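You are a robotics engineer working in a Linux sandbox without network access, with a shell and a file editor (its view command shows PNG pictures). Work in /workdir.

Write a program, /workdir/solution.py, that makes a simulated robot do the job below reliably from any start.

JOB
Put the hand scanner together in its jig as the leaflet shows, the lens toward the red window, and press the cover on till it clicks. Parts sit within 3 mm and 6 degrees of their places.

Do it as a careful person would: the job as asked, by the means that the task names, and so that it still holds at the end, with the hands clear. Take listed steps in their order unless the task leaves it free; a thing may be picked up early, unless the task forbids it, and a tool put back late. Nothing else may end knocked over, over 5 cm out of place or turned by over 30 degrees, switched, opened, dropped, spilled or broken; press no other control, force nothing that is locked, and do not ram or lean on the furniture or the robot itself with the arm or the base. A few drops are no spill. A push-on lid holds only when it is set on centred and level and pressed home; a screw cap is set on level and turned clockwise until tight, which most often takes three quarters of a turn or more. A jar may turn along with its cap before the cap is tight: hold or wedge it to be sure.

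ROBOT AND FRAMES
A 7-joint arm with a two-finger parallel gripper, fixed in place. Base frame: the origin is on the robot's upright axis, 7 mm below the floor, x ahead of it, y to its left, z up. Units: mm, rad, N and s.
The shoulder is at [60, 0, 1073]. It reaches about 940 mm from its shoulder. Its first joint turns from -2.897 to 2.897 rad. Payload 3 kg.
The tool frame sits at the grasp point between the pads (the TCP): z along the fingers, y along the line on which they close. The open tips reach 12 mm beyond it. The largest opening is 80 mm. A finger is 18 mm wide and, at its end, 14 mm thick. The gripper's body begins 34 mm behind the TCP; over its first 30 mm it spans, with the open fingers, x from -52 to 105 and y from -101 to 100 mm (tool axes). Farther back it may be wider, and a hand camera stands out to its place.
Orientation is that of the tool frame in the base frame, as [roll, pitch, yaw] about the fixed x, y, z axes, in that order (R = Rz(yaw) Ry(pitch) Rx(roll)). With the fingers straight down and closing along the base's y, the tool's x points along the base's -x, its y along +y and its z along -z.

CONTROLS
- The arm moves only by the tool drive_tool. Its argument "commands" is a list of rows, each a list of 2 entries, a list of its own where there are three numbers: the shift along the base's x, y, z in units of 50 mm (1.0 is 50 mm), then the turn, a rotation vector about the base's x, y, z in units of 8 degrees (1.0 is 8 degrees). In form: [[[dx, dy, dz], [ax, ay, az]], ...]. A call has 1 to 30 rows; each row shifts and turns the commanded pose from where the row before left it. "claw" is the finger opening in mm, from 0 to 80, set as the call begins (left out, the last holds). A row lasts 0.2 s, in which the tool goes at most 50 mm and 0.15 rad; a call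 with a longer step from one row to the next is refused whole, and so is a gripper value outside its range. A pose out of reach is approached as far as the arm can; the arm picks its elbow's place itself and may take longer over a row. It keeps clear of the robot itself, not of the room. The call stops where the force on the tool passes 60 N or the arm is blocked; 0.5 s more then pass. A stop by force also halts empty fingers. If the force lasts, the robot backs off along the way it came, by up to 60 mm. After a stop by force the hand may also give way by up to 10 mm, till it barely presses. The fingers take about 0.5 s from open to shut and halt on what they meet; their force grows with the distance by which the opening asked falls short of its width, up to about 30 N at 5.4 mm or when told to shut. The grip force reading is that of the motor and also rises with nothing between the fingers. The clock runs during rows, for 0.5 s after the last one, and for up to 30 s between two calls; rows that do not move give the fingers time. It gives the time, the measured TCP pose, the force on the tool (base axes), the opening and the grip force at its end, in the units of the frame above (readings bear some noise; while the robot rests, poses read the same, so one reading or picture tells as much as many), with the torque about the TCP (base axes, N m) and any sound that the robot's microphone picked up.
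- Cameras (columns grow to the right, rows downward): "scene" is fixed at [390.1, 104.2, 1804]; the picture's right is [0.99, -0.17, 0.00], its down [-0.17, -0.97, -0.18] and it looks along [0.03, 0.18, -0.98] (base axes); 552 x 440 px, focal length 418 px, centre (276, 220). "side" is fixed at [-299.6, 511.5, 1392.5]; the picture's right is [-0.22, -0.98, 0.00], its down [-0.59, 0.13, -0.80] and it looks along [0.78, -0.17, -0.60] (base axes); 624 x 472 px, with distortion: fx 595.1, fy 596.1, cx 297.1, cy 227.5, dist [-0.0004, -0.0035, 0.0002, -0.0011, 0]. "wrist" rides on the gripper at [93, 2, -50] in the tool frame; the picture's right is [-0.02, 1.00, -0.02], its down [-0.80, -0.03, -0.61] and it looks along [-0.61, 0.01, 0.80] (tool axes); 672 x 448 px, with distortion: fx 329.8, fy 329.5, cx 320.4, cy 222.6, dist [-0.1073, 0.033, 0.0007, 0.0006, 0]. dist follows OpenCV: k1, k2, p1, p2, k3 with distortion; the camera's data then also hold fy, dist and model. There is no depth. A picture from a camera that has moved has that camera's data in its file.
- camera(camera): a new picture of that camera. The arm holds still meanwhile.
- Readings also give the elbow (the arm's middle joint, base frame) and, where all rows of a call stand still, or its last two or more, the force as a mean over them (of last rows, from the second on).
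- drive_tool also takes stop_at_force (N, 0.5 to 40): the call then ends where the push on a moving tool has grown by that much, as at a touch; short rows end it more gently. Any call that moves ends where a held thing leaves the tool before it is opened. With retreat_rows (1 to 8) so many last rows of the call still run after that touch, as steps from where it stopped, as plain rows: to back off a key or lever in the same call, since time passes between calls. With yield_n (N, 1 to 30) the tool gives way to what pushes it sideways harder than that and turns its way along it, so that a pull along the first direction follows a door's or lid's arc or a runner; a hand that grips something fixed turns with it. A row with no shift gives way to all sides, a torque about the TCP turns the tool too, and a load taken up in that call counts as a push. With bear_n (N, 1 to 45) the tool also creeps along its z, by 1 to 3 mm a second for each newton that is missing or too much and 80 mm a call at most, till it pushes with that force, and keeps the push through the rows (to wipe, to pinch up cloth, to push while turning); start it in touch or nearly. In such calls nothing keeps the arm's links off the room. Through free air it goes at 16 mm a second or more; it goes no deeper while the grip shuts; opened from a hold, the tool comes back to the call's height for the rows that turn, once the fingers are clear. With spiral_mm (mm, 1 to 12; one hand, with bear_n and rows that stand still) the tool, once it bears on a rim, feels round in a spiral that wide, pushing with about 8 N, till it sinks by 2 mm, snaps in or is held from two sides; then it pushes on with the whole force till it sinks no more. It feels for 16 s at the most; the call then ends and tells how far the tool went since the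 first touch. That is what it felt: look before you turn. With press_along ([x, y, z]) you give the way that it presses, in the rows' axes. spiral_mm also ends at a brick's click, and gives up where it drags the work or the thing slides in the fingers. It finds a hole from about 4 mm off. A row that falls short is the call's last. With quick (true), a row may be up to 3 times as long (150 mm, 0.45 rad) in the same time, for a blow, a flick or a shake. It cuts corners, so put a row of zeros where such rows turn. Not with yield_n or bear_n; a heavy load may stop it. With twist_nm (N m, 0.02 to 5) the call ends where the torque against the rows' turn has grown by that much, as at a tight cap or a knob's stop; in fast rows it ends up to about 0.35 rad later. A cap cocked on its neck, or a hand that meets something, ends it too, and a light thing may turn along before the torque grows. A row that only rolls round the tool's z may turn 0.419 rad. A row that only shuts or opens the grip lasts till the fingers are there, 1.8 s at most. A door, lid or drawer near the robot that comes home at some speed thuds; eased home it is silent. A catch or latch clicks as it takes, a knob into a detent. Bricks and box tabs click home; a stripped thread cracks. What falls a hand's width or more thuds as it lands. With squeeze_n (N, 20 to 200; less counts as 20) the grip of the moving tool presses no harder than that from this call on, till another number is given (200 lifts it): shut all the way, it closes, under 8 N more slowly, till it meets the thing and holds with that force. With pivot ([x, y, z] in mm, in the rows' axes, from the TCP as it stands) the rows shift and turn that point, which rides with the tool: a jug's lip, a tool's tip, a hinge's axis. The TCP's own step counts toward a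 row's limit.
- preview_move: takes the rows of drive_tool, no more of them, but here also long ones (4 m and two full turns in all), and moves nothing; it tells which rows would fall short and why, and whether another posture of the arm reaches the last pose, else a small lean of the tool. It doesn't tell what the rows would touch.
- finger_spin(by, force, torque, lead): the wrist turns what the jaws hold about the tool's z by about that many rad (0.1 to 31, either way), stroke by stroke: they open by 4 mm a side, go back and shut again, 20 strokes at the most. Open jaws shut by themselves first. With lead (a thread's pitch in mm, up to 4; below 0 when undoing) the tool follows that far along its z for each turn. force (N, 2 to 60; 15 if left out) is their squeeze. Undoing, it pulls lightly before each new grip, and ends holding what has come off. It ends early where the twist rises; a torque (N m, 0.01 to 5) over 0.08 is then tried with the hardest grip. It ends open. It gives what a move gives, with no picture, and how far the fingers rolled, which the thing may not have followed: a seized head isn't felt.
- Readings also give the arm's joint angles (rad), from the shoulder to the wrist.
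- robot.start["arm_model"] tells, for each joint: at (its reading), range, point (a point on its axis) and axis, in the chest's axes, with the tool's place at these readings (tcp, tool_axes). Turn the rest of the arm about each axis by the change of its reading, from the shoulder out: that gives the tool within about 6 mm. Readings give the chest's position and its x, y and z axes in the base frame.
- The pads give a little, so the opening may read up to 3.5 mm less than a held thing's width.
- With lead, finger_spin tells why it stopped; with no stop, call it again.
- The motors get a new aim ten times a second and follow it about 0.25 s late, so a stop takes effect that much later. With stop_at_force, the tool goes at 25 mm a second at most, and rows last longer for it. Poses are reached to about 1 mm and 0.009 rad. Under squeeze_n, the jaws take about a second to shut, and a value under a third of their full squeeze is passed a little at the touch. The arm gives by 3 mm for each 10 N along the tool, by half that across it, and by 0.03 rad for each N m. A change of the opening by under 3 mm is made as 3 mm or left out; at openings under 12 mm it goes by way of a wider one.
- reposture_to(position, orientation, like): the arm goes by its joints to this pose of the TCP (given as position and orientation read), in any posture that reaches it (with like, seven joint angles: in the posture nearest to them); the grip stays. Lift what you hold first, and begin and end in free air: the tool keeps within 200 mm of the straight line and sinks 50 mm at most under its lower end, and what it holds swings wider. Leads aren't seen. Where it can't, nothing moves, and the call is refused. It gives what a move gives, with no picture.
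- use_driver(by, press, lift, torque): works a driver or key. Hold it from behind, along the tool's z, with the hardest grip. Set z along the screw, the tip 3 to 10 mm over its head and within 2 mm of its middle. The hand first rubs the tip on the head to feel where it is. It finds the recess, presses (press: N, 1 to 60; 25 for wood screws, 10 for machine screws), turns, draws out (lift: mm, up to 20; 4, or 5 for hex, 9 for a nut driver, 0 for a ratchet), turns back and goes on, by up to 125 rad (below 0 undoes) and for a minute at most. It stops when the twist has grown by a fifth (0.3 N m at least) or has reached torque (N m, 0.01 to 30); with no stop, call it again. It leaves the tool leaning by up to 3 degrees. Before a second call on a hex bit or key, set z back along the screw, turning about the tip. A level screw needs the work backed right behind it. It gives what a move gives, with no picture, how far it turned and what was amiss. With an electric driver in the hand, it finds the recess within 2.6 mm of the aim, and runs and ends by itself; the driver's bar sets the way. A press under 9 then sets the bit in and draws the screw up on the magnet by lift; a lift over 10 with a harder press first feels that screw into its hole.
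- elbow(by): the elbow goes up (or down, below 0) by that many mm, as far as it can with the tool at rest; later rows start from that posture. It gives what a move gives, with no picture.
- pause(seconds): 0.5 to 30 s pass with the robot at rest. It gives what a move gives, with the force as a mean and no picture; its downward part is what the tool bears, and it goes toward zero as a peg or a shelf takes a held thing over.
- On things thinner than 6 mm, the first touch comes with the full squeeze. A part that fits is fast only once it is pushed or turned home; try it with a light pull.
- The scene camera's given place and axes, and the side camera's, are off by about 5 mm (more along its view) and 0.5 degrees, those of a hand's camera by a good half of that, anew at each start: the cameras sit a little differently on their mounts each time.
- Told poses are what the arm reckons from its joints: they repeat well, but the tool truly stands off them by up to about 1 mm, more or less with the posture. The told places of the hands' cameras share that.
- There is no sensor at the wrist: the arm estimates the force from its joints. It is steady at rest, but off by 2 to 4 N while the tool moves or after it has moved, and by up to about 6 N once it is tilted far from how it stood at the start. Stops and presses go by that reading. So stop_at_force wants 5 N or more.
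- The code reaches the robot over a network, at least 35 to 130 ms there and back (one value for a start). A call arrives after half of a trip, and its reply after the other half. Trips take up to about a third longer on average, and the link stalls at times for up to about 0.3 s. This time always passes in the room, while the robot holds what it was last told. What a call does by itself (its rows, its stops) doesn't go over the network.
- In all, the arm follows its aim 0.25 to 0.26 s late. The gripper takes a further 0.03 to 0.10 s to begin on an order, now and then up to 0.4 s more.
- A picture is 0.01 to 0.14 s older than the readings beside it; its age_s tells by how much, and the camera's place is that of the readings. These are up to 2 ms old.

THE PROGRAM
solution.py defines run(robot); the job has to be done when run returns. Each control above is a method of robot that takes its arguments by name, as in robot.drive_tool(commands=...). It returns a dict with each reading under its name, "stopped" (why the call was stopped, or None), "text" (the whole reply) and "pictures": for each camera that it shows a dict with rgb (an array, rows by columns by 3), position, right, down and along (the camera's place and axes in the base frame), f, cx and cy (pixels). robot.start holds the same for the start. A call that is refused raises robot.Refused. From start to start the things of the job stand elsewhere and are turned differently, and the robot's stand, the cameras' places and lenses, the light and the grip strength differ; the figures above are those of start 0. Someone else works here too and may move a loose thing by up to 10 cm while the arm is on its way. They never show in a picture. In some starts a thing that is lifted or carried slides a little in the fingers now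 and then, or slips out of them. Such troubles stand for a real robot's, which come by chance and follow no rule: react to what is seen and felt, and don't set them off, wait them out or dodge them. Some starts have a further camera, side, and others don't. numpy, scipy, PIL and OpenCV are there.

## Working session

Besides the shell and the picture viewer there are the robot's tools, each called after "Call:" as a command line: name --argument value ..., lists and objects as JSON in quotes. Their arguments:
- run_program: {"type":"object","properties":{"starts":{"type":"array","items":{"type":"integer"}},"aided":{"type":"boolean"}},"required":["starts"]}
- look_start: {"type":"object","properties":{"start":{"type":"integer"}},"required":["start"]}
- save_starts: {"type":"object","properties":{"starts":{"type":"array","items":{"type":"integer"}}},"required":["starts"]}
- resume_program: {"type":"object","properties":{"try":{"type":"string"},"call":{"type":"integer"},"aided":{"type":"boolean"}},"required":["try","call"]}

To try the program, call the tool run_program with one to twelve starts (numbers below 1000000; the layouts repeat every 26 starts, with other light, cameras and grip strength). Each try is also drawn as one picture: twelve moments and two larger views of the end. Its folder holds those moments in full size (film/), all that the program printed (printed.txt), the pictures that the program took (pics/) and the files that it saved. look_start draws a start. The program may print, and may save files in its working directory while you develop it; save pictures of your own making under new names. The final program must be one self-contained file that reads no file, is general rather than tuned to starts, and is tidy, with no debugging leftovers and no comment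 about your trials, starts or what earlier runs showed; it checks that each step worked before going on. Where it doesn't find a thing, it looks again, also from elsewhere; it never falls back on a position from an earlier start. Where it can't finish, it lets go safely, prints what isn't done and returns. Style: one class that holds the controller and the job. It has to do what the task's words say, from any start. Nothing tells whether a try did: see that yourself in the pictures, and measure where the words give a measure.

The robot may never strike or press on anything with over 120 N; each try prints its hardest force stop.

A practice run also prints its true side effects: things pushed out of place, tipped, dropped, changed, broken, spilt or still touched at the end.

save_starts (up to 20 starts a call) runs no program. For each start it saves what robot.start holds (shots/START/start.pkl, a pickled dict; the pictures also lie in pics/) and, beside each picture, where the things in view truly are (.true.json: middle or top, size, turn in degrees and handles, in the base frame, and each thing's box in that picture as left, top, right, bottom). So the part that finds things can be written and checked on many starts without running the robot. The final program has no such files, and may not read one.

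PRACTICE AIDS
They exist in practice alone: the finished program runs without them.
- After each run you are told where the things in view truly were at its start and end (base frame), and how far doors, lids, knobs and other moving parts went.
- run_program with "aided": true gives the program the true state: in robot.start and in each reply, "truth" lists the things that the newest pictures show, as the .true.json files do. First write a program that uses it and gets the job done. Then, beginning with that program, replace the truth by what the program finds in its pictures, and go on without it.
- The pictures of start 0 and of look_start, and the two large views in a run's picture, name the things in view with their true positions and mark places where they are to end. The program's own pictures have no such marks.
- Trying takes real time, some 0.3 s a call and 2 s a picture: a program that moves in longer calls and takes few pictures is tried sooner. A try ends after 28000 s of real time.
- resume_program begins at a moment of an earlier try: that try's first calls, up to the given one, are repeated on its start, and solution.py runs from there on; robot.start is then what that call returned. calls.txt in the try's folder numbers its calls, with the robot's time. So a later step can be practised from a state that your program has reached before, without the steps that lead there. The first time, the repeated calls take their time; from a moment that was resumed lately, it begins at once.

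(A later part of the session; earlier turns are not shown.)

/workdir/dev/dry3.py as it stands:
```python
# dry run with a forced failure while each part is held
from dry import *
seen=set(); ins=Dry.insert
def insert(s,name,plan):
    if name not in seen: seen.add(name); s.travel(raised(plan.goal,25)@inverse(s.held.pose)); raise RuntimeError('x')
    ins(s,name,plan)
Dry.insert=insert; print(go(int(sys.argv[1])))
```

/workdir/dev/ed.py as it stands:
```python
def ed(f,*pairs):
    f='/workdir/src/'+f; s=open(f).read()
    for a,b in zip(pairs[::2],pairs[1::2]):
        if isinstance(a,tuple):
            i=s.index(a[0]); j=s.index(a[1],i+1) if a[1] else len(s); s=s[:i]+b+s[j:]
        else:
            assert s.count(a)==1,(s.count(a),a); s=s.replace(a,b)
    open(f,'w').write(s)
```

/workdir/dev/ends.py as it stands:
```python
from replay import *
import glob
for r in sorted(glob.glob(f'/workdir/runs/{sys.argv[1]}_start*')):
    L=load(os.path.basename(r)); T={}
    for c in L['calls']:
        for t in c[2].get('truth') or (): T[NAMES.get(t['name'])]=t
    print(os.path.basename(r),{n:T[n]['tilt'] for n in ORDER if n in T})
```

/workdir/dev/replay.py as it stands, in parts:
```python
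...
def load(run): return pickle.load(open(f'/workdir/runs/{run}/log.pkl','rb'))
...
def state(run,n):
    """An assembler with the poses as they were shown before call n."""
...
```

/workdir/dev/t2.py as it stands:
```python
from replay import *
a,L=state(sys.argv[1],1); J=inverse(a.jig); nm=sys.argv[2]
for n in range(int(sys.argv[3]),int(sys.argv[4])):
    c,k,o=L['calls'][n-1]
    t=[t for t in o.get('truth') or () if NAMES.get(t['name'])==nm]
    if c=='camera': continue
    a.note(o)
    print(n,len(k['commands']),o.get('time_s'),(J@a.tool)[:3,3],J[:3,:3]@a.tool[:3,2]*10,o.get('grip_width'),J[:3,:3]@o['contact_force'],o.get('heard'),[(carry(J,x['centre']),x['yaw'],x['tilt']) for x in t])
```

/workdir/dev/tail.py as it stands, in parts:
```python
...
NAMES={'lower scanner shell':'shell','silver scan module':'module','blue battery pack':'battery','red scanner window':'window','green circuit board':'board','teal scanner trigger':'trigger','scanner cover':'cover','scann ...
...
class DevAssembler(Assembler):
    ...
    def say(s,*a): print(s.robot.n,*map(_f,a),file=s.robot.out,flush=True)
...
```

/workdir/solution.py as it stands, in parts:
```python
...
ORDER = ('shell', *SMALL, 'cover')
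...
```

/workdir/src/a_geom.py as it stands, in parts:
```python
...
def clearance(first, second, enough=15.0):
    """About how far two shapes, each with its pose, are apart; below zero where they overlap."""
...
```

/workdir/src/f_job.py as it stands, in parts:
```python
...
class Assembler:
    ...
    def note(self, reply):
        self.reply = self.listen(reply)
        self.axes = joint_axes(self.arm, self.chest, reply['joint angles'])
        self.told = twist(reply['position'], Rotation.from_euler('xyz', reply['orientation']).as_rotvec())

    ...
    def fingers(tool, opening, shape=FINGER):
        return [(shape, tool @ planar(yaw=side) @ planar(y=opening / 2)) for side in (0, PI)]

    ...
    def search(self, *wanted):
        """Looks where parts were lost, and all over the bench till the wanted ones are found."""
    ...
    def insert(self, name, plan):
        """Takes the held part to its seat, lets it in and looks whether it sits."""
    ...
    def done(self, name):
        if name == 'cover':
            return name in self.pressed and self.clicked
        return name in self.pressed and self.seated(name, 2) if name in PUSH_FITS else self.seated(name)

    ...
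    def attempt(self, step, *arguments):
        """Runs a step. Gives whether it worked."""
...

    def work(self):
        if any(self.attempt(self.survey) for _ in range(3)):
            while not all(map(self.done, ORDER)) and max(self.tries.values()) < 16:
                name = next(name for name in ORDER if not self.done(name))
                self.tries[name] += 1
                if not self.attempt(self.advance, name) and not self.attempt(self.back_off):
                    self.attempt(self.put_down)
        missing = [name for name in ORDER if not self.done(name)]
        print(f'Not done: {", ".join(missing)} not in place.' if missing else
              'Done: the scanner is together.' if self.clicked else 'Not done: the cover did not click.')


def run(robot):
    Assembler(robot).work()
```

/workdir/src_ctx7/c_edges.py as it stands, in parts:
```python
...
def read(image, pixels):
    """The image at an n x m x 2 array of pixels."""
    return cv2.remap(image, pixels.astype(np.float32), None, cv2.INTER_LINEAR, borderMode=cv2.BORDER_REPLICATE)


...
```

Call:
run_program --starts '[60,61,62,64,65,66,68,69,70,71,72,73]' --aided true

```text
start 60: the program ran to its end; ended at 577 s after 288 calls; force stops 0; side effects: none; picture: runs/030_start60/film.png
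truly, at the start (base frame, mm): lower scanner shell middle [376.0, 536.0, 760.0], turned -27.0 degrees; silver scan module middle [382.0, 790.0, 762.0], turned -25.0 degrees; blue battery pack middle [249.0, 665.0, 763.0], turned -30.0 degrees; red scanner window middle [639.0, 181.0, 767.0], turned 30.0 degrees; green circuit board middle [772.0, 155.0, 753.0], turned 32.0 degrees; teal scanner trigger middle [792.0, 265.0, 757.0], turned 134.0 degrees; scanner cover middle [566.0, 313.0, 757.0], turned -40.0 degrees; red end stop middle [-106.0, 639.0, 784.0], turned 42.0 degrees; steel roller middle [-41.0, 699.0, 770.0], turned -138.0 degrees; blue brake roller middle [6.0, 741.0, 770.0], turned 42.0 degrees
truly, at the end (base frame, mm): lower scanner shell middle [484.0, 446.0, 767.0], turned -48.0 degrees; silver scan module middle [543.0, 463.0, 773.0], turned -48.0 degrees; blue battery pack middle [433.0, 444.0, 773.0], turned 119.0 degrees; red scanner window middle [560.0, 444.0, 774.0], turned -48.0 degrees; green circuit board middle [512.0, 496.0, 779.0], turned -49.0 degrees; teal scanner trigger middle [486.0, 455.0, 775.0], turned -58.0 degrees; scanner cover middle [484.0, 446.0, 787.0], turned -48.0 degrees; scanner leaflet middle [614.0, 574.0, 897.0], turned -49.0 degrees; light switch rocker middle [831.0, 425.0, 1198.0], turned to 7.0 degrees (shut -7.0, open 7.0)
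truly, parts that move: brown order box inner wall turns from 90 (shut) to 0 (open) degrees: -0 at the start, -0 to -0 on the way, -0 at the end; brown order box wall top turns from 90 (shut) to 0 (open) degrees: -0 at the start, -0 to -0 on the way, -0 at the end; brown order box front wall turns from 90 (shut) to 0 (open) degrees: -0 at the start, -0 to -0 on the way, -0 at the end; brown order box left front ear turns from 90 (shut) to 0 (open) degrees: -0 at the start, -0 to -0 on the way, -0 at the end; brown order box right front ear turns from 90 (shut) to 0 (open) degrees: -0 at the start, -0 to -0 on the way, -0 at the end; light switch rocker turns from -7 (shut) to 7 (open) degrees: 7 at the start, 7 to 7 on the way, 7 at the end
Trouble: the trigger is not where it was.
Done: the scanner is together.

start 61: the program ran to its end; ended at 718 s after 348 calls; force stops 0; side effects: none; picture: runs/030_start61/film.png
truly, at the start (base frame, mm): lower scanner shell middle [710.0, 478.0, 751.0], turned 112.0 degrees; silver scan module middle [463.0, 397.0, 754.0], turned 42.0 degrees; blue battery pack middle [151.0, 793.0, 754.0], turned 58.0 degrees; red scanner window middle [560.0, 318.0, 759.0], turned 36.0 degrees; green circuit board middle [357.0, 583.0, 752.0], turned -76.0 degrees; teal scanner trigger middle [4.0, 722.0, 748.0], turned 4.0 degrees; scanner cover middle [182.0, 635.0, 748.0], turned 46.0 degrees; scanner leaflet middle [441.0, 706.0, 879.0], turned -35.0 degrees
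truly, at the end (base frame, mm): lower scanner shell middle [347.0, 555.0, 759.0], turned -36.0 degrees; silver scan module middle [404.0, 586.0, 765.0], turned -36.0 degrees; blue battery pack middle [294.0, 543.0, 765.0], turned 130.0 degrees; red scanner window middle [426.0, 570.0, 766.0], turned 144.0 degrees; green circuit board middle [366.0, 612.0, 772.0], turned -36.0 degrees; teal scanner trigger middle [346.0, 565.0, 767.0], turned -50.0 degrees; scanner cover middle [347.0, 555.0, 780.0], turned -36.0 degrees; scanner leaflet middle [441.0, 706.0, 879.0], turned -35.0 degrees; light switch rocker middle [691.0, 605.0, 1189.0], turned to 7.0 degrees (shut -7.0, open 7.0)
truly, parts that move: brown order box inner wall turns from 90 (shut) to 0 (open) degrees: -0 at the start, -0 to -0 on the way, -0 at the end; brown order box wall top turns from 90 (shut) to 0 (open) degrees: -0 at the start, -0 to -0 on the way, -0 at the end; brown order box front wall turns from 90 (shut) to 0 (open) degrees: -0 at the start, -0 to -0 on the way, -0 at the end; brown order box left front ear turns from 90 (shut) to 0 (open) degrees: -0 at the start, -0 to -0 on the way, -0 at the end; brown order box right front ear turns from 90 (shut) to 0 (open) degrees: -0 at the start, -0 to -0 on the way, -0 at the end; light switch rocker turns from -7 (shut) to 7 (open) degrees: 7 at the start, 7 to 7 on the way, 7 at the end
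Trouble: the board slipped out of the fingers.
Trouble: the battery slipped out of the fingers.
Done: the scanner is together.

start 62: the program ran to its end; ended at 624 s after 279 calls; force stops 0; side effects: none; picture: runs/030_start62/film.png
truly, at the start (base frame, mm): lower scanner shell middle [337.0, 529.0, 758.0], turned 164.0 degrees; silver scan module middle [787.0, 170.0, 761.0], turned 172.0 degrees; blue battery pack middle [230.0, 638.0, 762.0], turned 32.0 degrees; red scanner window middle [659.0, 185.0, 767.0], turned 48.0 degrees; green circuit board middle [715.0, 75.0, 751.0], turned 137.0 degrees; teal scanner trigger middle [241.0, 724.0, 755.0], turned -33.0 degrees; scanner cover middle [603.0, 283.0, 755.0], turned 130.0 degrees; scanner leaflet middle [626.0, 550.0, 892.0], turned -44.0 degrees; light switch rocker middle [843.0, 435.0, 1195.0], turned to 7.0 degrees (shut -7.0, open 7.0)
truly, at the end (base frame, mm): lower scanner shell middle [495.0, 422.0, 767.0], turned -42.0 degrees; silver scan module middle [561.0, 448.0, 773.0], turned -42.0 degrees; blue battery pack middle [439.0, 414.0, 773.0], turned 124.0 degrees; red scanner window middle [582.0, 428.0, 774.0], turned -42.0 degrees; green circuit board middle [523.0, 480.0, 780.0], turned -42.0 degrees; teal scanner trigger middle [496.0, 432.0, 775.0], turned -56.0 degrees; scanner cover middle [495.0, 422.0, 789.0], turned -42.0 degrees; scanner leaflet middle [626.0, 550.0, 892.0], turned -44.0 degrees; light switch rocker middle [843.0, 435.0, 1195.0], turned to 7.0 degrees (shut -7.0, open 7.0)
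truly, parts that move: light switch rocker turns from -7 (shut) to 7 (open) degrees: 7 at the start, 7 to 7 on the way, 7 at the end; brown order box inner wall turns from 90 (shut) to 0 (open) degrees: -0 at the start, -0 to -0 on the way, -0 at the end; brown order box wall top turns from 90 (shut) to 0 (open) degrees: -0 at the start, -0 to -0 on the way, -0 at the end; brown order box front wall turns from 90 (shut) to 0 (open) degrees: -0 at the start, -0 to -0 on the way, -0 at the end; brown order box left front ear turns from 90 (shut) to 0 (open) degrees: -0 at the start, -0 to -0 on the way, -0 at the end; brown order box right front ear turns from 90 (shut) to 0 (open) degrees: -0 at the start, -0 to -0 on the way, -0 at the end; brown order box left side turns from 90 (shut) to 0 (open) degrees: 0 at the start, 0 to 0 on the way, 0 at the end
Trouble: the shell slipped out of the fingers.
Trouble: the battery slipped out of the fingers.
Done: the scanner is together.

start 64: the program ran to its end; ended at 564 s after 263 calls; force stops 0; side effects: none; picture: runs/030_start64/film.png
truly, at the start (base frame, mm): lower scanner shell middle [311.0, 560.0, 756.0], turned -29.0 degrees; silver scan module middle [203.0, 736.0, 758.0], turned 0.0 degrees; blue battery pack middle [289.0, 808.0, 759.0], turned 140.0 degrees; red scanner window middle [581.0, 201.0, 763.0], turned 54.0 degrees; green circuit board middle [763.0, 206.0, 749.0], turned -85.0 degrees; teal scanner trigger middle [580.0, 118.0, 753.0], turned 156.0 degrees; scanner cover middle [528.0, 326.0, 752.0], turned -53.0 degrees; scanner leaflet middle [581.0, 558.0, 893.0], turned -48.0 degrees
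truly, at the end (base frame, mm): lower scanner shell middle [433.0, 455.0, 763.0], turned -48.0 degrees; silver scan module middle [494.0, 474.0, 769.0], turned -48.0 degrees; blue battery pack middle [380.0, 454.0, 770.0], turned -61.0 degrees; red scanner window middle [512.0, 453.0, 770.0], turned 132.0 degrees; green circuit board middle [463.0, 507.0, 776.0], turned -48.0 degrees; teal scanner trigger middle [434.0, 465.0, 771.0], turned -62.0 degrees; scanner cover middle [432.0, 455.0, 784.0], turned -48.0 degrees; scanner leaflet middle [581.0, 558.0, 893.0], turned -48.0 degrees; light switch rocker middle [781.0, 433.0, 1194.0], turned to 7.0 degrees (shut -7.0, open 7.0)
truly, parts that move: brown order box inner wall turns from 90 (shut) to 0 (open) degrees: -0 at the start, -0 to -0 on the way, -0 at the end; brown order box wall top turns from 90 (shut) to 0 (open) degrees: -0 at the start, -0 to -0 on the way, -0 at the end; brown order box front wall turns from 90 (shut) to 0 (open) degrees: -0 at the start, -0 to -0 on the way, -0 at the end; brown order box left front ear turns from 90 (shut) to 0 (open) degrees: -0 at the start, -0 to -0 on the way, -0 at the end; brown order box right front ear turns from 90 (shut) to 0 (open) degrees: -0 at the start, -0 to -0 on the way, -0 at the end; light switch rocker turns from -7 (shut) to 7 (open) degrees: 7 at the start, 7 to 7 on the way, 7 at the end
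Trouble: the shell slipped out of the fingers.
Done: the scanner is together.

start 65: the program ran to its end; ended at 538 s after 261 calls; force stops 0; side effects: none; picture: runs/030_start65/film.png
truly, at the start (base frame, mm): lower scanner shell middle [237.0, 621.0, 751.0], turned -24.0 degrees; silver scan module middle [656.0, 480.0, 753.0], turned 40.0 degrees; blue battery pack middle [116.0, 728.0, 754.0], turned -95.0 degrees; red scanner window middle [623.0, 382.0, 758.0], turned 47.0 degrees; green circuit board middle [788.0, 450.0, 744.0], turned -54.0 degrees; teal scanner trigger middle [152.0, 827.0, 748.0], turned 6.0 degrees; scanner cover middle [514.0, 451.0, 748.0], turned -52.0 degrees
truly, at the end (base frame, mm): lower scanner shell middle [387.0, 565.0, 759.0], turned -30.0 degrees; silver scan module middle [440.0, 601.0, 764.0], turned -30.0 degrees; blue battery pack middle [338.0, 548.0, 765.0], turned -44.0 degrees; red scanner window middle [463.0, 587.0, 765.0], turned 150.0 degrees; green circuit board middle [401.0, 622.0, 771.0], turned -31.0 degrees; teal scanner trigger middle [386.0, 574.0, 766.0], turned -43.0 degrees; scanner cover middle [387.0, 565.0, 779.0], turned -30.0 degrees; scanner leaflet middle [476.0, 718.0, 883.0], turned -28.0 degrees; light switch rocker middle [725.0, 650.0, 1189.0], turned to 7.0 degrees (shut -7.0, open 7.0)
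truly, parts that move: brown order box inner wall turns from 90 (shut) to 0 (open) degrees: -0 at the start, -0 to -0 on the way, -0 at the end; brown order box wall top turns from 90 (shut) to 0 (open) degrees: -0 at the start, -0 to -0 on the way, -0 at the end; brown order box front wall turns from 90 (shut) to 0 (open) degrees: -0 at the start, -0 to -0 on the way, -0 at the end; brown order box left front ear turns from 90 (shut) to 0 (open) degrees: -0 at the start, -0 to -0 on the way, -0 at the end; light switch rocker turns from -7 (shut) to 7 (open) degrees: 7 at the start, 7 to 7 on the way, 7 at the end; brown order box right front ear turns from 90 (shut) to 0 (open) degrees: -0 at the start, -0 to -0 on the way, -0 at the end
Done: the scanner is together.

start 66: the program ran to its end; ended at 499 s after 241 calls; force stops 0; side effects: none; picture: runs/030_start66/film.png
truly, at the start (base frame, mm): lower scanner shell middle [342.0, 498.0, 751.0], turned 20.0 degrees; silver scan module middle [230.0, 649.0, 754.0], turned 20.0 degrees; blue battery pack middle [749.0, 193.0, 754.0], turned -92.0 degrees; red scanner window middle [561.0, 90.0, 759.0], turned 33.0 degrees; green circuit board middle [775.0, 89.0, 744.0], turned -75.0 degrees; teal scanner trigger middle [441.0, 679.0, 749.0], turned 79.0 degrees; scanner cover middle [538.0, 202.0, 748.0], turned -46.0 degrees
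truly, at the end (base frame, mm): lower scanner shell middle [455.0, 376.0, 759.0], turned -59.0 degrees; silver scan module middle [517.0, 382.0, 764.0], turned -59.0 degrees; blue battery pack middle [405.0, 384.0, 765.0], turned -72.0 degrees; red scanner window middle [531.0, 359.0, 765.0], turned 121.0 degrees; green circuit board middle [494.0, 419.0, 771.0], turned -59.0 degrees; teal scanner trigger middle [458.0, 385.0, 766.0], turned -75.0 degrees; scanner cover middle [455.0, 376.0, 779.0], turned -59.0 degrees; scanner leaflet middle [613.0, 451.0, 886.0], turned -59.0 degrees
truly, parts that move: brown order box inner wall turns from 90 (shut) to 0 (open) degrees: -0 at the start, -0 to -0 on the way, -0 at the end; brown order box wall top turns from 90 (shut) to 0 (open) degrees: -0 at the start, -0 to -0 on the way, -0 at the end; brown order box front wall turns from 90 (shut) to 0 (open) degrees: -0 at the start, -0 to -0 on the way, -0 at the end; brown order box left front ear turns from 90 (shut) to 0 (open) degrees: -0 at the start, -0 to -0 on the way, -0 at the end; light switch rocker turns from -7 (shut) to 7 (open) degrees: 7 at the start, 7 to 7 on the way, 7 at the end; brown order box right front ear turns from 90 (shut) to 0 (open) degrees: -0 at the start, -0 to -0 on the way, -0 at the end; brown order box left side turns from 90 (shut) to 0 (open) degrees: 0 at the start, 0 to 0 on the way, 0 at the end
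Done: the scanner is together.

start 68: the program ran to its end; ended at 569 s after 278 calls; force stops 0; side effects: none; picture: runs/030_start68/film.png
truly, at the start (base frame, mm): lower scanner shell middle [15.0, 498.0, 750.0], turned -86.0 degrees; silver scan module middle [174.0, 404.0, 752.0], turned -177.0 degrees; blue battery pack middle [66.0, 767.0, 753.0], turned -125.0 degrees; red scanner window middle [504.0, 146.0, 757.0], turned 42.0 degrees; green circuit board middle [598.0, 353.0, 743.0], turned -28.0 degrees; teal scanner trigger middle [341.0, 233.0, 747.0], turned -151.0 degrees; scanner cover middle [453.0, 282.0, 747.0], turned 45.0 degrees; scanner leaflet middle [404.0, 524.0, 877.0], turned -36.0 degrees
truly, at the end (base frame, mm): lower scanner shell middle [298.0, 375.0, 757.0], turned -36.0 degrees; silver scan module middle [353.0, 404.0, 763.0], turned -36.0 degrees; blue battery pack middle [248.0, 363.0, 763.0], turned -49.0 degrees; red scanner window middle [374.0, 390.0, 764.0], turned 143.0 degrees; green circuit board middle [316.0, 429.0, 769.0], turned -39.0 degrees; teal scanner trigger middle [297.0, 385.0, 765.0], turned -50.0 degrees; scanner cover middle [298.0, 375.0, 777.0], turned -36.0 degrees; scanner leaflet middle [404.0, 524.0, 877.0], turned -36.0 degrees
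truly, parts that move: brown order box inner wall turns from 90 (shut) to 0 (open) degrees: -0 at the start, -0 to -0 on the way, -0 at the end; brown order box wall top turns from 90 (shut) to 0 (open) degrees: -0 at the start, -0 to -0 on the way, -0 at the end; brown order box front wall turns from 90 (shut) to 0 (open) degrees: -0 at the start, -0 to -0 on the way, -0 at the end; brown order box left front ear turns from 90 (shut) to 0 (open) degrees: -0 at the start, -0 to -0 on the way, -0 at the end; light switch rocker turns from -7 (shut) to 7 (open) degrees: 7 at the start, 7 to 7 on the way, 7 at the end; brown order box right front ear turns from 90 (shut) to 0 (open) degrees: -0 at the start, -0 to -0 on the way, -0 at the end
Trouble: the board slipped out of the fingers.
Trouble: the battery slipped out of the fingers.
Done: the scanner is together.

start 69: the program ran to its end; ended at 825 s after 396 calls; force stops 0; side effects: none; picture: runs/030_start69/film.png
truly, at the start (base frame, mm): lower scanner shell middle [713.0, 301.0, 756.0], turned 132.0 degrees; silver scan module middle [435.0, 720.0, 758.0], turned 88.0 degrees; blue battery pack middle [390.0, 681.0, 759.0], turned 62.0 degrees; red scanner window middle [761.0, 147.0, 763.0], turned 59.0 degrees; green circuit board middle [820.0, 163.0, 749.0], turned 140.0 degrees; teal scanner trigger middle [660.0, 416.0, 761.0], turned 116.0 degrees; scanner cover middle [464.0, 543.0, 753.0], turned -136.0 degrees; red end stop middle [29.0, 617.0, 782.0], turned 41.0 degrees; steel roller middle [93.0, 674.0, 767.0], turned -139.0 degrees
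truly, at the end (base frame, mm): lower scanner shell middle [615.0, 411.0, 763.0], turned -49.0 degrees; silver scan module middle [674.0, 427.0, 769.0], turned -49.0 degrees; blue battery pack middle [565.0, 411.0, 769.0], turned 117.0 degrees; red scanner window middle [691.0, 407.0, 770.0], turned -49.0 degrees; green circuit board middle [645.0, 459.0, 775.0], turned -49.0 degrees; teal scanner trigger middle [617.0, 420.0, 770.0], turned -63.0 degrees; scanner cover middle [615.0, 411.0, 783.0], turned -49.0 degrees; scanner leaflet middle [699.0, 579.0, 881.0], turned -50.0 degrees; light switch rocker middle [962.0, 383.0, 1194.0], turned to 7.0 degrees (shut -7.0, open 7.0)
truly, parts that move: brown order box inner wall turns from 90 (shut) to 0 (open) degrees: -0 at the start, -0 to -0 on the way, -0 at the end; light switch rocker turns from -7 (shut) to 7 (open) degrees: 7 at the start, 7 to 7 on the way, 7 at the end; brown order box wall top turns from 90 (shut) to 0 (open) degrees: -0 at the start, -0 to -0 on the way, -0 at the end; brown order box front wall turns from 90 (shut) to 0 (open) degrees: -0 at the start, -0 to -0 on the way, -0 at the end; brown order box left front ear turns from 90 (shut) to 0 (open) degrees: -0 at the start, -0 to -0 on the way, -0 at the end; brown order box left side turns from 90 (shut) to 0 (open) degrees: 0 at the start, 0 to 0 on the way, 0 at the end; brown order box right front ear turns from 90 (shut) to 0 (open) degrees: -0 at the start, -0 to -0 on the way, -0 at the end
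Trouble: the shell slipped out of the fingers.
Trouble: the board slipped out of the fingers.
Trouble: the board slipped out of the fingers.
Done: the scanner is together.

start 70: the program ran to its end; ended at 486 s after 242 calls; force stops 0; side effects: none; picture: runs/030_start70/film.png
truly, at the start (base frame, mm): lower scanner shell middle [438.0, 617.0, 765.0], turned -34.0 degrees; silver scan module middle [354.0, 740.0, 768.0], turned -53.0 degrees; blue battery pack middle [236.0, 750.0, 769.0], turned 40.0 degrees; red scanner window middle [679.0, 256.0, 774.0], turned 23.0 degrees; green circuit board middle [822.0, 374.0, 758.0], turned -90.0 degrees; teal scanner trigger middle [632.0, 223.0, 765.0], turned 73.0 degrees; scanner cover middle [589.0, 399.0, 762.0], turned 163.0 degrees
truly, at the end (base frame, mm): lower scanner shell middle [539.0, 512.0, 774.0], turned -54.0 degrees; silver scan module middle [607.0, 523.0, 780.0], turned -54.0 degrees; blue battery pack middle [483.0, 516.0, 780.0], turned 113.0 degrees; red scanner window middle [624.0, 501.0, 781.0], turned 126.0 degrees; green circuit board middle [577.0, 563.0, 787.0], turned -55.0 degrees; teal scanner trigger middle [542.0, 522.0, 782.0], turned -66.0 degrees; scanner cover middle [539.0, 512.0, 796.0], turned -54.0 degrees; scanner leaflet middle [692.0, 616.0, 887.0], turned -53.0 degrees
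truly, parts that move: brown order box inner wall turns from 90 (shut) to 0 (open) degrees: -0 at the start, -0 to -0 on the way, -0 at the end; brown order box wall top turns from 90 (shut) to 0 (open) degrees: -0 at the start, -0 to -0 on the way, -0 at the end; brown order box front wall turns from 90 (shut) to 0 (open) degrees: -0 at the start, -0 to -0 on the way, -0 at the end; brown order box left front ear turns from 90 (shut) to 0 (open) degrees: -0 at the start, -0 to -0 on the way, -0 at the end; brown order box right front ear turns from 90 (shut) to 0 (open) degrees: -0 at the start, -0 to -0 on the way, -0 at the end; light switch rocker turns from -7 (shut) to 7 (open) degrees: 7 at the start, 7 to 7 on the way, 7 at the end
Done: the scanner is together.

start 71: the program ran to its end; ended at 571 s after 263 calls; force stops 0; side effects: none; picture: runs/030_start71/film.png
truly, at the start (base frame, mm): lower scanner shell middle [466.0, 280.0, 756.0], turned 134.0 degrees; silver scan module middle [293.0, 806.0, 759.0], turned 69.0 degrees; blue battery pack middle [130.0, 710.0, 759.0], turned -170.0 degrees; red scanner window middle [473.0, 132.0, 764.0], turned 35.0 degrees; green circuit board middle [711.0, 139.0, 748.0], turned 87.0 degrees; teal scanner trigger middle [638.0, 207.0, 753.0], turned 117.0 degrees; scanner cover middle [299.0, 543.0, 752.0], turned 119.0 degrees; light switch rocker middle [715.0, 321.0, 1193.0], turned to 7.0 degrees (shut -7.0, open 7.0); shoelace pack middle [515.0, -92.0, 749.0], turned 73.0 degrees; button tin middle [367.0, -139.0, 750.0], turned -42.0 degrees
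truly, at the end (base frame, mm): lower scanner shell middle [379.0, 415.0, 764.0], turned -60.0 degrees; silver scan module middle [448.0, 420.0, 770.0], turned -59.0 degrees; blue battery pack middle [324.0, 425.0, 771.0], turned -74.0 degrees; red scanner window middle [462.0, 394.0, 771.0], turned -60.0 degrees; green circuit board middle [422.0, 461.0, 778.0], turned -59.0 degrees; teal scanner trigger middle [383.0, 425.0, 772.0], turned -74.0 degrees; scanner cover middle [379.0, 415.0, 786.0], turned -60.0 degrees; scanner leaflet middle [511.0, 554.0, 885.0], turned -58.0 degrees; light switch rocker middle [715.0, 321.0, 1193.0], turned to 7.0 degrees (shut -7.0, open 7.0)
truly, parts that move: light switch rocker turns from -7 (shut) to 7 (open) degrees: 7 at the start, 7 to 7 on the way, 7 at the end; brown order box inner wall turns from 90 (shut) to 0 (open) degrees: -0 at the start, -0 to -0 on the way, -0 at the end; brown order box wall top turns from 90 (shut) to 0 (open) degrees: -0 at the start, -0 to -0 on the way, -0 at the end; brown order box front wall turns from 90 (shut) to 0 (open) degrees: -0 at the start, -0 to -0 on the way, -0 at the end; brown order box left front ear turns from 90 (shut) to 0 (open) degrees: -0 at the start, -0 to -0 on the way, -0 at the end; brown order box right front ear turns from 90 (shut) to 0 (open) degrees: -0 at the start, -0 to -0 on the way, -0 at the end; brown order box left side turns from 90 (shut) to 0 (open) degrees: 0 at the start, 0 to 0 on the way, 0 at the end
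Done: the scanner is together.

start 72: the program ran to its end; ended at 633 s after 320 calls; force stops 0; side effects: none; picture: runs/030_start72/film.png
truly, at the start (base frame, mm): lower scanner shell middle [439.0, 625.0, 746.0], turned -43.0 degrees; silver scan module middle [539.0, 465.0, 756.0], turned -47.0 degrees; blue battery pack middle [378.0, 715.0, 749.0], turned -148.0 degrees; red scanner window middle [742.0, 235.0, 753.0], turned 40.0 degrees; green circuit board middle [841.0, 276.0, 738.0], turned -65.0 degrees; teal scanner trigger middle [395.0, 786.0, 743.0], turned -127.0 degrees; scanner cover middle [679.0, 357.0, 742.0], turned -48.0 degrees
truly, at the end (base frame, mm): lower scanner shell middle [573.0, 481.0, 754.0], turned -44.0 degrees; silver scan module middle [634.0, 505.0, 759.0], turned -44.0 degrees; blue battery pack middle [519.0, 476.0, 760.0], turned 123.0 degrees; red scanner window middle [654.0, 486.0, 760.0], turned 136.0 degrees; green circuit board middle [600.0, 536.0, 766.0], turned -45.0 degrees; teal scanner trigger middle [573.0, 491.0, 761.0], turned -59.0 degrees; scanner cover middle [572.0, 482.0, 775.0], turned -44.0 degrees; scanner leaflet middle [712.0, 599.0, 869.0], turned -43.0 degrees; light switch rocker middle [920.0, 485.0, 1183.0], turned to 7.0 degrees (shut -7.0, open 7.0)
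truly, parts that move: brown order box inner wall turns from 90 (shut) to 0 (open) degrees: -0 at the start, -0 to -0 on the way, -0 at the end; brown order box wall top turns from 90 (shut) to 0 (open) degrees: -0 at the start, -0 to -0 on the way, -0 at the end; brown order box front wall turns from 90 (shut) to 0 (open) degrees: -0 at the start, -0 to -0 on the way, -0 at the end; brown order box left front ear turns from 90 (shut) to 0 (open) degrees: -0 at the start, -0 to -0 on the way, -0 at the end; light switch rocker turns from -7 (shut) to 7 (open) degrees: 7 at the start, 7 to 7 on the way, 7 at the end; brown order box right front ear turns from 90 (shut) to 0 (open) degrees: -0 at the start, -0 to -0 on the way, -0 at the end
Trouble: the shell slipped out of the fingers.
Trouble: the window is not where it was.
Trouble: the cover slipped out of the fingers.
Done: the scanner is together.

start 73: the program ran to its end; ended at 647 s after 303 calls; force stops 0; side effects: none; picture: runs/030_start73/film.png
truly, at the start (base frame, mm): lower scanner shell middle [513.0, 336.0, 748.0], turned -42.0 degrees; silver scan module middle [465.0, 461.0, 751.0], turned 49.0 degrees; blue battery pack middle [546.0, 598.0, 751.0], turned 127.0 degrees; red scanner window middle [792.0, -33.0, 756.0], turned 36.0 degrees; green circuit board middle [845.0, -4.0, 742.0], turned 17.0 degrees; teal scanner trigger middle [923.0, -84.0, 745.0], turned -178.0 degrees; scanner cover middle [744.0, 103.0, 744.0], turned -161.0 degrees; blue brake roller middle [176.0, 537.0, 757.0], turned -139.0 degrees; steel roller middle [227.0, 581.0, 757.0], turned -139.0 degrees; steel roller middle [126.0, 493.0, 757.0], turned -139.0 degrees; steel roller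 middle [277.0, 624.0, 757.0], turned 41.0 degrees; red end stop middle [61.0, 438.0, 772.0], turned 41.0 degrees
truly, at the end (base frame, mm): lower scanner shell middle [646.0, 228.0, 756.0], turned -49.0 degrees; silver scan module middle [714.0, 246.0, 763.0], turned -49.0 degrees; blue battery pack middle [589.0, 227.0, 763.0], turned -63.0 degrees; red scanner window middle [733.0, 224.0, 764.0], turned 132.0 degrees; green circuit board middle [681.0, 283.0, 770.0], turned -50.0 degrees; teal scanner trigger middle [648.0, 238.0, 765.0], turned -62.0 degrees; scanner cover middle [646.0, 228.0, 779.0], turned -49.0 degrees; scanner leaflet middle [784.0, 348.0, 866.0], turned -49.0 degrees; light switch rocker middle [993.0, 198.0, 1184.0], turned to 7.0 degrees (shut -7.0, open 7.0)
truly, parts that move: light switch rocker turns from -7 (shut) to 7 (open) degrees: 7 at the start, 7 to 7 on the way, 7 at the end; brown order box inner wall turns from 90 (shut) to 0 (open) degrees: -0 at the start, -0 to -0 on the way, -0 at the end; brown order box wall top turns from 90 (shut) to 0 (open) degrees: -0 at the start, -0 to -0 on the way, -0 at the end; brown order box front wall turns from 90 (shut) to 0 (open) degrees: -0 at the start, -0 to -0 on the way, -0 at the end; brown order box left front ear turns from 90 (shut) to 0 (open) degrees: -0 at the start, -0 to -0 on the way, -0 at the end; brown order box right front ear turns from 90 (shut) to 0 (open) degrees: -0 at the start, -0 to -0 on the way, -0 at the end; brown order box left side turns from 90 (shut) to 0 (open) degrees: 0 at the start, 0 to 0 on the way, 0 at the end
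Trouble: the shell slipped out of the fingers.
Trouble: the module slipped out of the fingers.
Trouble: the module is not where it was.
Trouble: the battery slipped out of the fingers.
Done: the scanner is together.
```

```bash
cd /workdir; export OMP_NUM_THREADS=1 OPENBLAS_NUM_THREADS=1; python3 dev/ends.py 030 | grep -v "'window': 0, 'board': 0, 'battery': 0, 'trigger': 4, 'cover': 0"; grep -H "sits trigger" runs/0{27,28,30}*/say.txt | cut -c6-16,26-120; cd dev; grep -A22 "PLAN trigger" ../runs/030_start60/say.txt | tail -17 | cut -c1-120
```

```text
027_start38232 sits trigger [[0.1 0.5 -0.1]] 3.27 True [true [-0.4 0.4 0.2] -0.1 4]
027_start39259 sits trigger [[-0.8 -0.1 -0.3]] 4.84 True [true [0.2 -0.1 -0.1] -0.1 4]
027_start39288 sits trigger [[0.1 0.6 -0.6]] 2.40 True [true [0.8 0.1 -0.5] -0.8 4]
027_start40202 sits trigger [[0.2 0.1 0.2]] 2.81 True [true [0.1 -0.2 0.5] 0.2 4]
027_start42231 sits trigger [[-0.5 0.0 0.4]] 2.98 True [true [-0.5 -0.4 0.4] 0.1 4]
027_start43278 sits trigger [[-0.2 0.3 0.3]] 2.27 True [true [-0.1 -0.0 1.4] 0.2 4]
027_start44196 sits trigger [[0.1 0.3 -0.2]] 2.37 True [true [0.2 0.7 -0.5] 0.1 4]
027_start45250 sits trigger [[-0.2 -0.1 -0.8]] 2.85 True [true [-0.0 0.3 0.9] 0.1 4]
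027_start46240 sits trigger [[0.2 0.4 0.2]] 3.06 True [true [-0.6 -0.7 -0.3] 0.6 4]
027_start47212 sits trigger [[-0.3 -0.3 -0.3]] 2.84 True [true [0.4 0.4 0.1] 0.5 4]
027_start48236 sits trigger [[0.2 -0.2 0.0]] 3.34 True [true [-0.0 -0.0 0.4] 0.6 4]
027_start49224 sits trigger [[0.4 -0.0 0.3]] 2.60 True [true [0.4 -0.1 0.4] -0.5 4]
028_start50251 sits trigger [[0.9 -0.3 -0.3]] 2.89 True [true [0.4 -0.1 0.6] -0.5 4]
028_start51205 sits trigger [[0.6 -0.1 -0.4]] 2.94 True [true [1.2 -0.7 0.4] -0.1 4]
028_start52220 sits trigger [[-0.1 0.3 -0.2]] 2.56 True [true [-0.5 1.0 0.4] 0.1 4]
028_start53243 sits trigger [[0.7 0.2 -0.0]] 3.01 True [true [0.3 -0.1 0.9] 0.3 4]
028_start54193 sits trigger [[-0.3 -0.2 0.6]] 2.48 True [true [-1.5 1.0 -0.0] 0.0 4]
028_start55201 sits trigger [[0.2 0.4 -0.4]] 2.91 True [true [1.1 -1.4 0.5] -0.0 4]
028_start56321 sits trigger [[0.6 0.9 -0.1]] 3.44 True [true [0.5 0.3 0.6] 0.3 4]
028_start57197 sits trigger [[-0.4 -0.5 0.5]] 2.25 True [true [0.1 -0.4 0.7] 0.1 4]
028_start59288 sits trigger [[0.3 0.2 -0.1]] 2.53 True [true [0.2 0.0 0.9] 0.0 4]
028_start63245 sits trigger [[-0.2 0.1 0.1]] 3.56 True [true [0.1 0.7 0.5] -0.0 4]
028_start67199 sits trigger [[-0.2 0.1 0.1]] 2.62 True [true [0.6 0.6 1.0] 0.2 4]
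030_start60242 sits trigger [[0.4 0.8 -0.1]] 2.78 True [true [-0.4 0.6 -0.3] -0.5 4]
030_start61307 sits trigger [[-0.3 -0.1 -0.5]] 2.40 True [true [-0.6 0.6 0.1] 0.1 4]
030_start62239 sits trigger [[-0.0 -0.1 0.6]] 2.87 True [true [-0.3 -0.8 0.2] 0.2 4]
030_start64218 sits trigger [[-0.5 0.6 -0.2]] 2.99 True [true [0.2 0.1 -0.8] -0.3 4]
030_start65219 sits trigger [[-0.2 -0.1 -0.1]] 2.70 True [true [-0.5 0.7 -0.0] -0.4 4]
030_start66201 sits trigger [[0.3 0.5 0.1]] 3.29 True [true [1.0 -0.2 0.5] -0.8 4]
030_start68235 sits trigger [[-0.3 -0.2 0.1]] 2.71 True [true [-0.2 -0.2 -0.0] -0.0 4]
030_start69352 sits trigger [[0.1 -0.3 0.6]] 2.92 True [true [-0.5 -0.2 0.8] 0.2 4]
030_start70199 sits trigger [[0.5 0.3 -0.2]] 2.71 True [true [0.4 -0.1 0.0] 0.0 4]
030_start71221 sits trigger [[0.2 0.0 0.3]] 3.07 True [true [0.1 -0.5 0.9] 0.0 4]
030_start72257 sits trigger [[0.3 0.1 0.9]] 3.27 True [true [-0.9 -0.4 0.0] 0.6 4]
030_start73261 sits trigger [[-0.1 0.3 0.1]] 2.88 True [true [-0.0 0.7 0.1] -0.1 4]
221 still board [0.5] 0.74
221 still trigger [0.9 0.9] 0.88
224 refit trigger 0.76 0.96 [0.0 0.1 -0.1] 0.38 spill 0.00
225 grip 31.00 31.68 37.80 [1.2 1.3 2.6]
227 held trigger 0.68 1 [-0.2 -0.2 -0.1] [0.6 -0.4 0.4]
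230 held trigger 0.76 1 [0.1 0.0 -0.0] [-0.3 0.8 0.1]
230 refit shell 0.71 0.90 [-0.6 0.0 0.0] 0.38 spill 0.00
232 held trigger 0.72 1 [0.1 0.0 0.1] [-0.2 0.6 0.5]
232 refit shell 0.67 0.88 [0.0 -0.1 0.1] 0.39 spill 0.00
233 aimed [0.2 0.4 15.4] [0.0 0.1 0.0]
234 lowered [0.4 0.5 0.4] True [1.1 0.4 2.1]
235 held trigger 0.67 1 [0.0 0.1 -0.0] [-0.0 0.2 0.2]
242 refit trigger 0.78 0.95 [0.2 0.2 -0.6] 2.39 spill 0.00
242 sits trigger [[0.4 0.8 -0.1]] 2.78 True [true [-0.4 0.6 -0.3] -0.5 4]
246 refit shell 0.75 0.76 [0.5 0.2 -0.4] 0.37 spill 0.00
246 refit module 0.82 0.77 [0.7 -0.2 0.1] 0.32 spill 0.00
246 refit window 0.80 0.59 [0.2 0.5 -0.3] 0.62 spill 0.00
```

```bash
cd /workdir/dev; export OMP_NUM_THREADS=1 OPENBLAS_NUM_THREADS=1; cat > yawh.py <<'E'
# yawh.py part RUN_S.. : changes of true yaw (relative to shell) and tilt after the part first sat
from replay import *
import re
nm=sys.argv[1]
for r in sys.argv[2:]:
    run=r.replace('_','_start'); L=load(run); say=open(f'/workdir/runs/{run}/say.txt').read(); n0=int(re.search(rf'^(\d+) sits {nm}',say,re.M)[1]); T={}; last=None; out=[]
    marks={int(m[1]):m[2] for m in re.finditer(r'^(\d+) (PLAN \w+|lowered|pushed|pressed)',say,re.M)}
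    for n,(c,k,o) in enumerate(L['calls'],1):
        for t in o.get('truth') or (): T[NAMES.get(t['name'])]=t
        if n>=n0-8:
            v=(round((T[nm]['yaw']-T['shell']['yaw']+90)%180-90),T[nm]['tilt'])
            if v!=last: out.append(f'{n}:{v}')
            if n in marks: out.append(f'<{marks[n]}>')
            last=v
    print(r,*out)
E
python3 yawh.py trigger 030_60 030_70 030_66 028_59 028_67 028_63; python3 yawh.py board 030_68; python3 t2.py 030_start60 cover 258 286 | cut -c1-150
```

```text
030_60 234:(-14, 1) <lowered> 236:(-13, 4) <PLAN cover> 262:(-10, 4) <lowered> <pushed> <pressed>
030_70 191:(-15, 0) <lowered> 194:(-14, 4) <PLAN cover> 220:(-12, 4) <lowered> <pushed> <pressed>
030_66 193:(-16, 1) <lowered> 195:(-15, 4) <PLAN cover> 222:(-16, 4) <lowered> <pushed> <pressed>
028_59 280:(-14, 1) <lowered> 283:(-13, 4) <PLAN cover> <lowered> <pushed> 327:(-12, 4) <pressed>
028_67 191:(-13, 2) 192:(-14, 2) <lowered> 194:(-16, 4) <PLAN cover> 221:(-15, 4) <lowered> 231:(-16, 4) <pressed>
028_63 237:(-15, 1) 238:(-16, 0) <lowered> 240:(-16, 4) <PLAN cover> <lowered> <pushed> <pressed>
030_68 144:(-3, 3) 145:(-3, 2) <lowered> 147:(-3, 0) <PLAN battery> <PLAN battery> <lowered> <pressed> <PLAN trigger> <lowered> <PLAN cover> <lowered> <pushed> <pressed>
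259 4 534.9 [-27.5 -15.1  61. ] [  0.1  -0.1 -10. ] 39.6 [0.4 2.2 0.9] None [(array([ 0.3,  0.1, 55.8]), -48.0, 1)]
261 3 536.2 [-27.7 -14.9  55.9] [  0.1  -0.1 -10. ] 39.6 [-0.8  1.7  0.9] None [(array([ 0.3,  0.1, 50.8]), -48.0, 1)]
262 8 537.9 [-28.1 -14.8  48.5] [  0.1  -0.1 -10. ] 39.6 [0.4 0.3 2. ] None [(array([-0.4, -0.6, 43.8]), -48.0, 1)]
263 14 540.4 [-28.3 -14.2  48. ] [  0.1  -0.1 -10. ] 39.6 [ 0.5 -0.   2.6] None [(array([-0.4,  0.8, 43.8]), -48.0, 0)]
265 3 541.9 [-28.  -15.2  47.2] [  0.1  -0.1 -10. ] 45.7 [0.2 0.8 2.3] None [(array([-0.4,  0.8, 42.8]), -48.0, 0)]
266 9 544.3 [-27.7 -14.5  77.4] [  0.1  -0.1 -10. ] 45.7 [-2.   1.  -0.3] None [(array([-0.4,  0.8, 42.8]), -48.0, 0)]
267 6 546.0 [-19.1 -31.9 167.4] [ -0.1  -0.3 -10. ] 79.6 [-0.5  1.1  0.7] None [(array([-0.4,  0.8, 42.8]), -48.0, 0)]
269 18 550.3 [ 26.6 -23.6 167.2] [  0.2  -0.1 -10. ] 79.6 [0.8 2.4 1.6] None [(array([-0.4,  0.8, 42.8]), -48.0, 0)]
271 12 553.5 [-13.9  21.4  79.1] [  0.1  -0.  -10. ] 0.0 [ 0.4 -0.1  2.5] None [(array([-0.4,  0.8, 42.8]), -48.0, 0)]
272 14 555.9 [-14.   21.6  66.6] [  0.1  -0.  -10. ] 0.0 [0.5 0.4 1.9] None [(array([-0.4,  0.8, 42.8]), -48.0, 0)]
273 3 557.0 [-14.1  21.8  66.4] [  0.  -0. -10.] 0.0 [ 0.7 -0.8  5.7] None [(array([-0.4,  0.8, 42.8]), -48.0, 0)]
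274 3 558.2 [-14.1  22.1  66.4] [  0.  -0. -10.] 0.0 [ 1.  -2.6  9.7] None [(array([-0.4,  0.8, 42.8]), -48.0, 0)]
275 3 559.3 [-14.2  22.   66.3] [  0.   0. -10.] 0.0 [ 0.6 -2.2 13. ] None [(array([-0.4,  0.8, 42.8]), -48.0, 0)]
276 3 560.5 [-14.1  22.1  66.3] [  0.   0. -10.] 0.0 [ 0.8 -4.1 17.2] None [(array([-0.4,  0.8, 42.8]), -48.0, 0)]
277 3 561.6 [-14.2  22.2  66.2] [  0.   0. -10.] 0.0 [ 0.9 -5.8 21.2] None [(array([-0.4,  0.8, 42.8]), -48.0, 0)]
278 3 562.8 [-14.2  22.2  66.1] [  0.   0. -10.] 0.0 [ 1.3 -7.8 25.3] None [(array([-0.4,  0.8, 42.8]), -48.0, 0)]
279 3 563.9 [-14.2  22.2  66.1] [  0.   0. -10.] 0.0 [ 1.4 -9.7 29.5] None [(array([-0.4,  0.8, 42.8]), -48.0, 0)]
280 3 565.1 [-14.1  22.1  65.8] [  0.   0. -10.] 0.0 [  1.5 -11.7  33.5] None [(array([-0.4,  0.8, 42.8]), -48.0, 0)]
281 3 566.2 [-14.1  22.1  65.8] [  0.   0. -10.] 0.0 [  1.7 -12.5  35.5] None [(array([-0.4,  0.8, 42.8]), -48.0, 0)]
282 3 567.4 [-14.2  22.2  65.6] [  0.   0. -10.] 0.0 [  1.6 -14.   39. ] None [(array([-0.4,  0.8, 42.8]), -48.0, 0)]
283 3 568.5 [-14.2  21.6  64.8] [  0.   0. -10.] 0.0 [  2.3 -18.2  42.3] snap [(array([-0.4,  0.8, 41.8]), -48.0, 0)]
284 6 570.3 [-14.1  21.1  85. ] [  0.1  -0.  -10. ] 0.0 [0.2 1.1 2.6] None [(array([-0.4,  0.8, 41.8]), -48.0, 0)]
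285 8 572.5 [-19.2 -31.8 168.2] [ -0.1  -0.3 -10. ] 79.9 [-1.5  0.7  1.6] None [(array([-0.4,  0.8, 41.8]), -48.0, 0)]
```

```bash
cd /workdir/dev; export OMP_NUM_THREADS=1 OPENBLAS_NUM_THREADS=1; cat > clr.py <<'E'
from replay import *
import re,glob
for d in sorted(glob.glob('/workdir/runs/030*')+glob.glob('/workdir/runs/028*')):
    run=os.path.basename(d); say=open(d+'/say.txt').read()
    if 'PLAN cover' not in say: continue
    i=say.rindex('PLAN cover'); m=re.search(r'^(\d+) lowered (\[.*?\])',say[i:],re.M); n=int(m[1]); a,L=state(run,n); a.note(L['calls'][n-1][2]); T={}; ys=[]
    for k,(c,_,o) in enumerate(L['calls'],1):
        for t in o.get('truth') or (): T[NAMES.get(t['name'])]=t
        if k in(n-1,n,len(L['calls'])): ys.append(round((T['trigger']['yaw']-T['shell']['yaw']+90)%180-90))
    print(run[4:],round(a.size,2),re.search(r'\[.*?\]',say[i:])[0],m[2],[round(min(clearance(f,(a.shapes['trigger'],a.poses['trigger'])) for f in a.fingers(a.tool,w)),1).item() for w in (a.opening,)],ys)
E
python3 clr.py 2>&1 | cut -c1-120
```

```text
start50 0.87 [-26.9 -14.1 16.1] [-0.2 -0.1 1.3] [6.9] [-12, -12, -13]
start51 0.92 [-28.6 -14.9 15.4] [0.1 0.5 1.4] [5.2] [-13, -12, -13]
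start52 0.86 [-26.7 -13.9 15.9] [-0.6 0.9 1.6] [5.0] [-13, -13, -13]
start53 1.0 [-25.4 6.2 27.3] [-0.3 -0.1 1.0] [3.2] [-14, -14, -14]
start54 0.92 [-28.3 -13.9 17.4] [-0.1 0.6 1.2] [6.0] [-14, -14, -14]
start55 0.93 [-28.6 -15.0 15.5] [0.3 -0.1 1.5] [7.1] [-14, -14, -14]
start56 0.87 [-26.8 -14.0 16.0] [-0.1 0.2 1.9] [4.4] [-16, -15, -15]
start57 0.95 [-29.5 -15.4 16.2] [0.9 -0.0 1.6] [6.0] [-14, -14, -14]
start59 0.91 [-23.2 5.7 25.1] [0.1 0.6 1.9] [4.9] [-13, -13, -12]
start63 0.96 [-29.8 -15.6 16.4] [0.2 0.3 1.6] [6.7] [-16, -16, -16]
start67 0.87 [-26.8 -14.0 15.9] [0.1 0.0 1.5] [4.5] [-16, -15, -16]
start60 0.88 [-27.2 -14.2 16.3] [-0.8 -0.3 2.1] [7.2] [-13, -10, -10]
start61 0.93 [-28.8 -15.0 15.6] [-0.1 0.7 2.2] [8.4] [-14, -14, -14]
start62 0.99 [-25.1 6.1 27.0] [0.1 0.5 1.5] [3.5] [-14, -14, -14]
start64 0.91 [-28.1 -14.7 17.0] [0.3 -0.3 1.9] [6.9] [-14, -14, -14]
start65 0.9 [-27.9 -14.6 16.8] [0.1 0.4 2.1] [7.2] [-13, -13, -13]
start66 0.88 [-27.2 -14.2 16.3] [0.3 0.4 2.0] [6.2] [-15, -16, -16]
start68 0.88 [-27.1 -14.2 16.2] [-0.5 -0.0 1.9] [5.1] [-14, -14, -14]
start69 0.87 [-26.7 -14.0 15.9] [-0.2 -0.2 1.5] [5.8] [-14, -14, -14]
start70 0.98 [-24.9 6.1 26.8] [0.1 0.0 1.9] [3.9] [-14, -12, -12]
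start71 0.97 [-24.7 6.0 26.6] [0.3 1.1 1.4] [3.4] [-14, -14, -14]
start72 0.93 [-23.6 5.8 25.5] [0.3 0.1 1.2] [2.5] [-16, -15, -15]
start73 0.99 [-25.2 6.1 27.1] [-1.0 0.2 0.4] [4.1] [-13, -13, -13]
```

```bash
cd /workdir; export OMP_NUM_THREADS=1 OPENBLAS_NUM_THREADS=1; python3 - <<'E'
import sys; sys.path.insert(0,'dev')
from ed import ed
ed('f_job.py',
("    def work(self):","def run(robot)"),'''    def work(self):
        """Takes the parts in the leaflet's order, and goes back to an earlier one if that no longer sits."""
        if any(self.attempt(self.survey) for _ in range(3)):
            while not all(map(self.done, ORDER)) and max(self.tries.values()) < 16:
                name = next(name for name in ORDER if not self.done(name))
                self.tries[name] += 1
                if self.held or not self.attempt(self.advance, name):
                    if not self.attempt(self.back_off):
                        self.attempt(self.put_down)
        self.attempt(self.put_down)
        missing = [name for name in ORDER if not self.done(name)]
        print(f'Not done: {", ".join(missing)} not home.' if missing else 'Done: the scanner is together.')


''')
E
./build.sh; cd dev; python3 dry.py 5; python3 dry3.py 2 | tail -1; cd ..; ./build.sh final; grep -c "say\|DEV" solution.py
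```

```text
2017 solution.py
5 Done: the scanner is 9s | 
2 Done: the scanner is 15s | TROUBLE x
1912 solution.py
0
```

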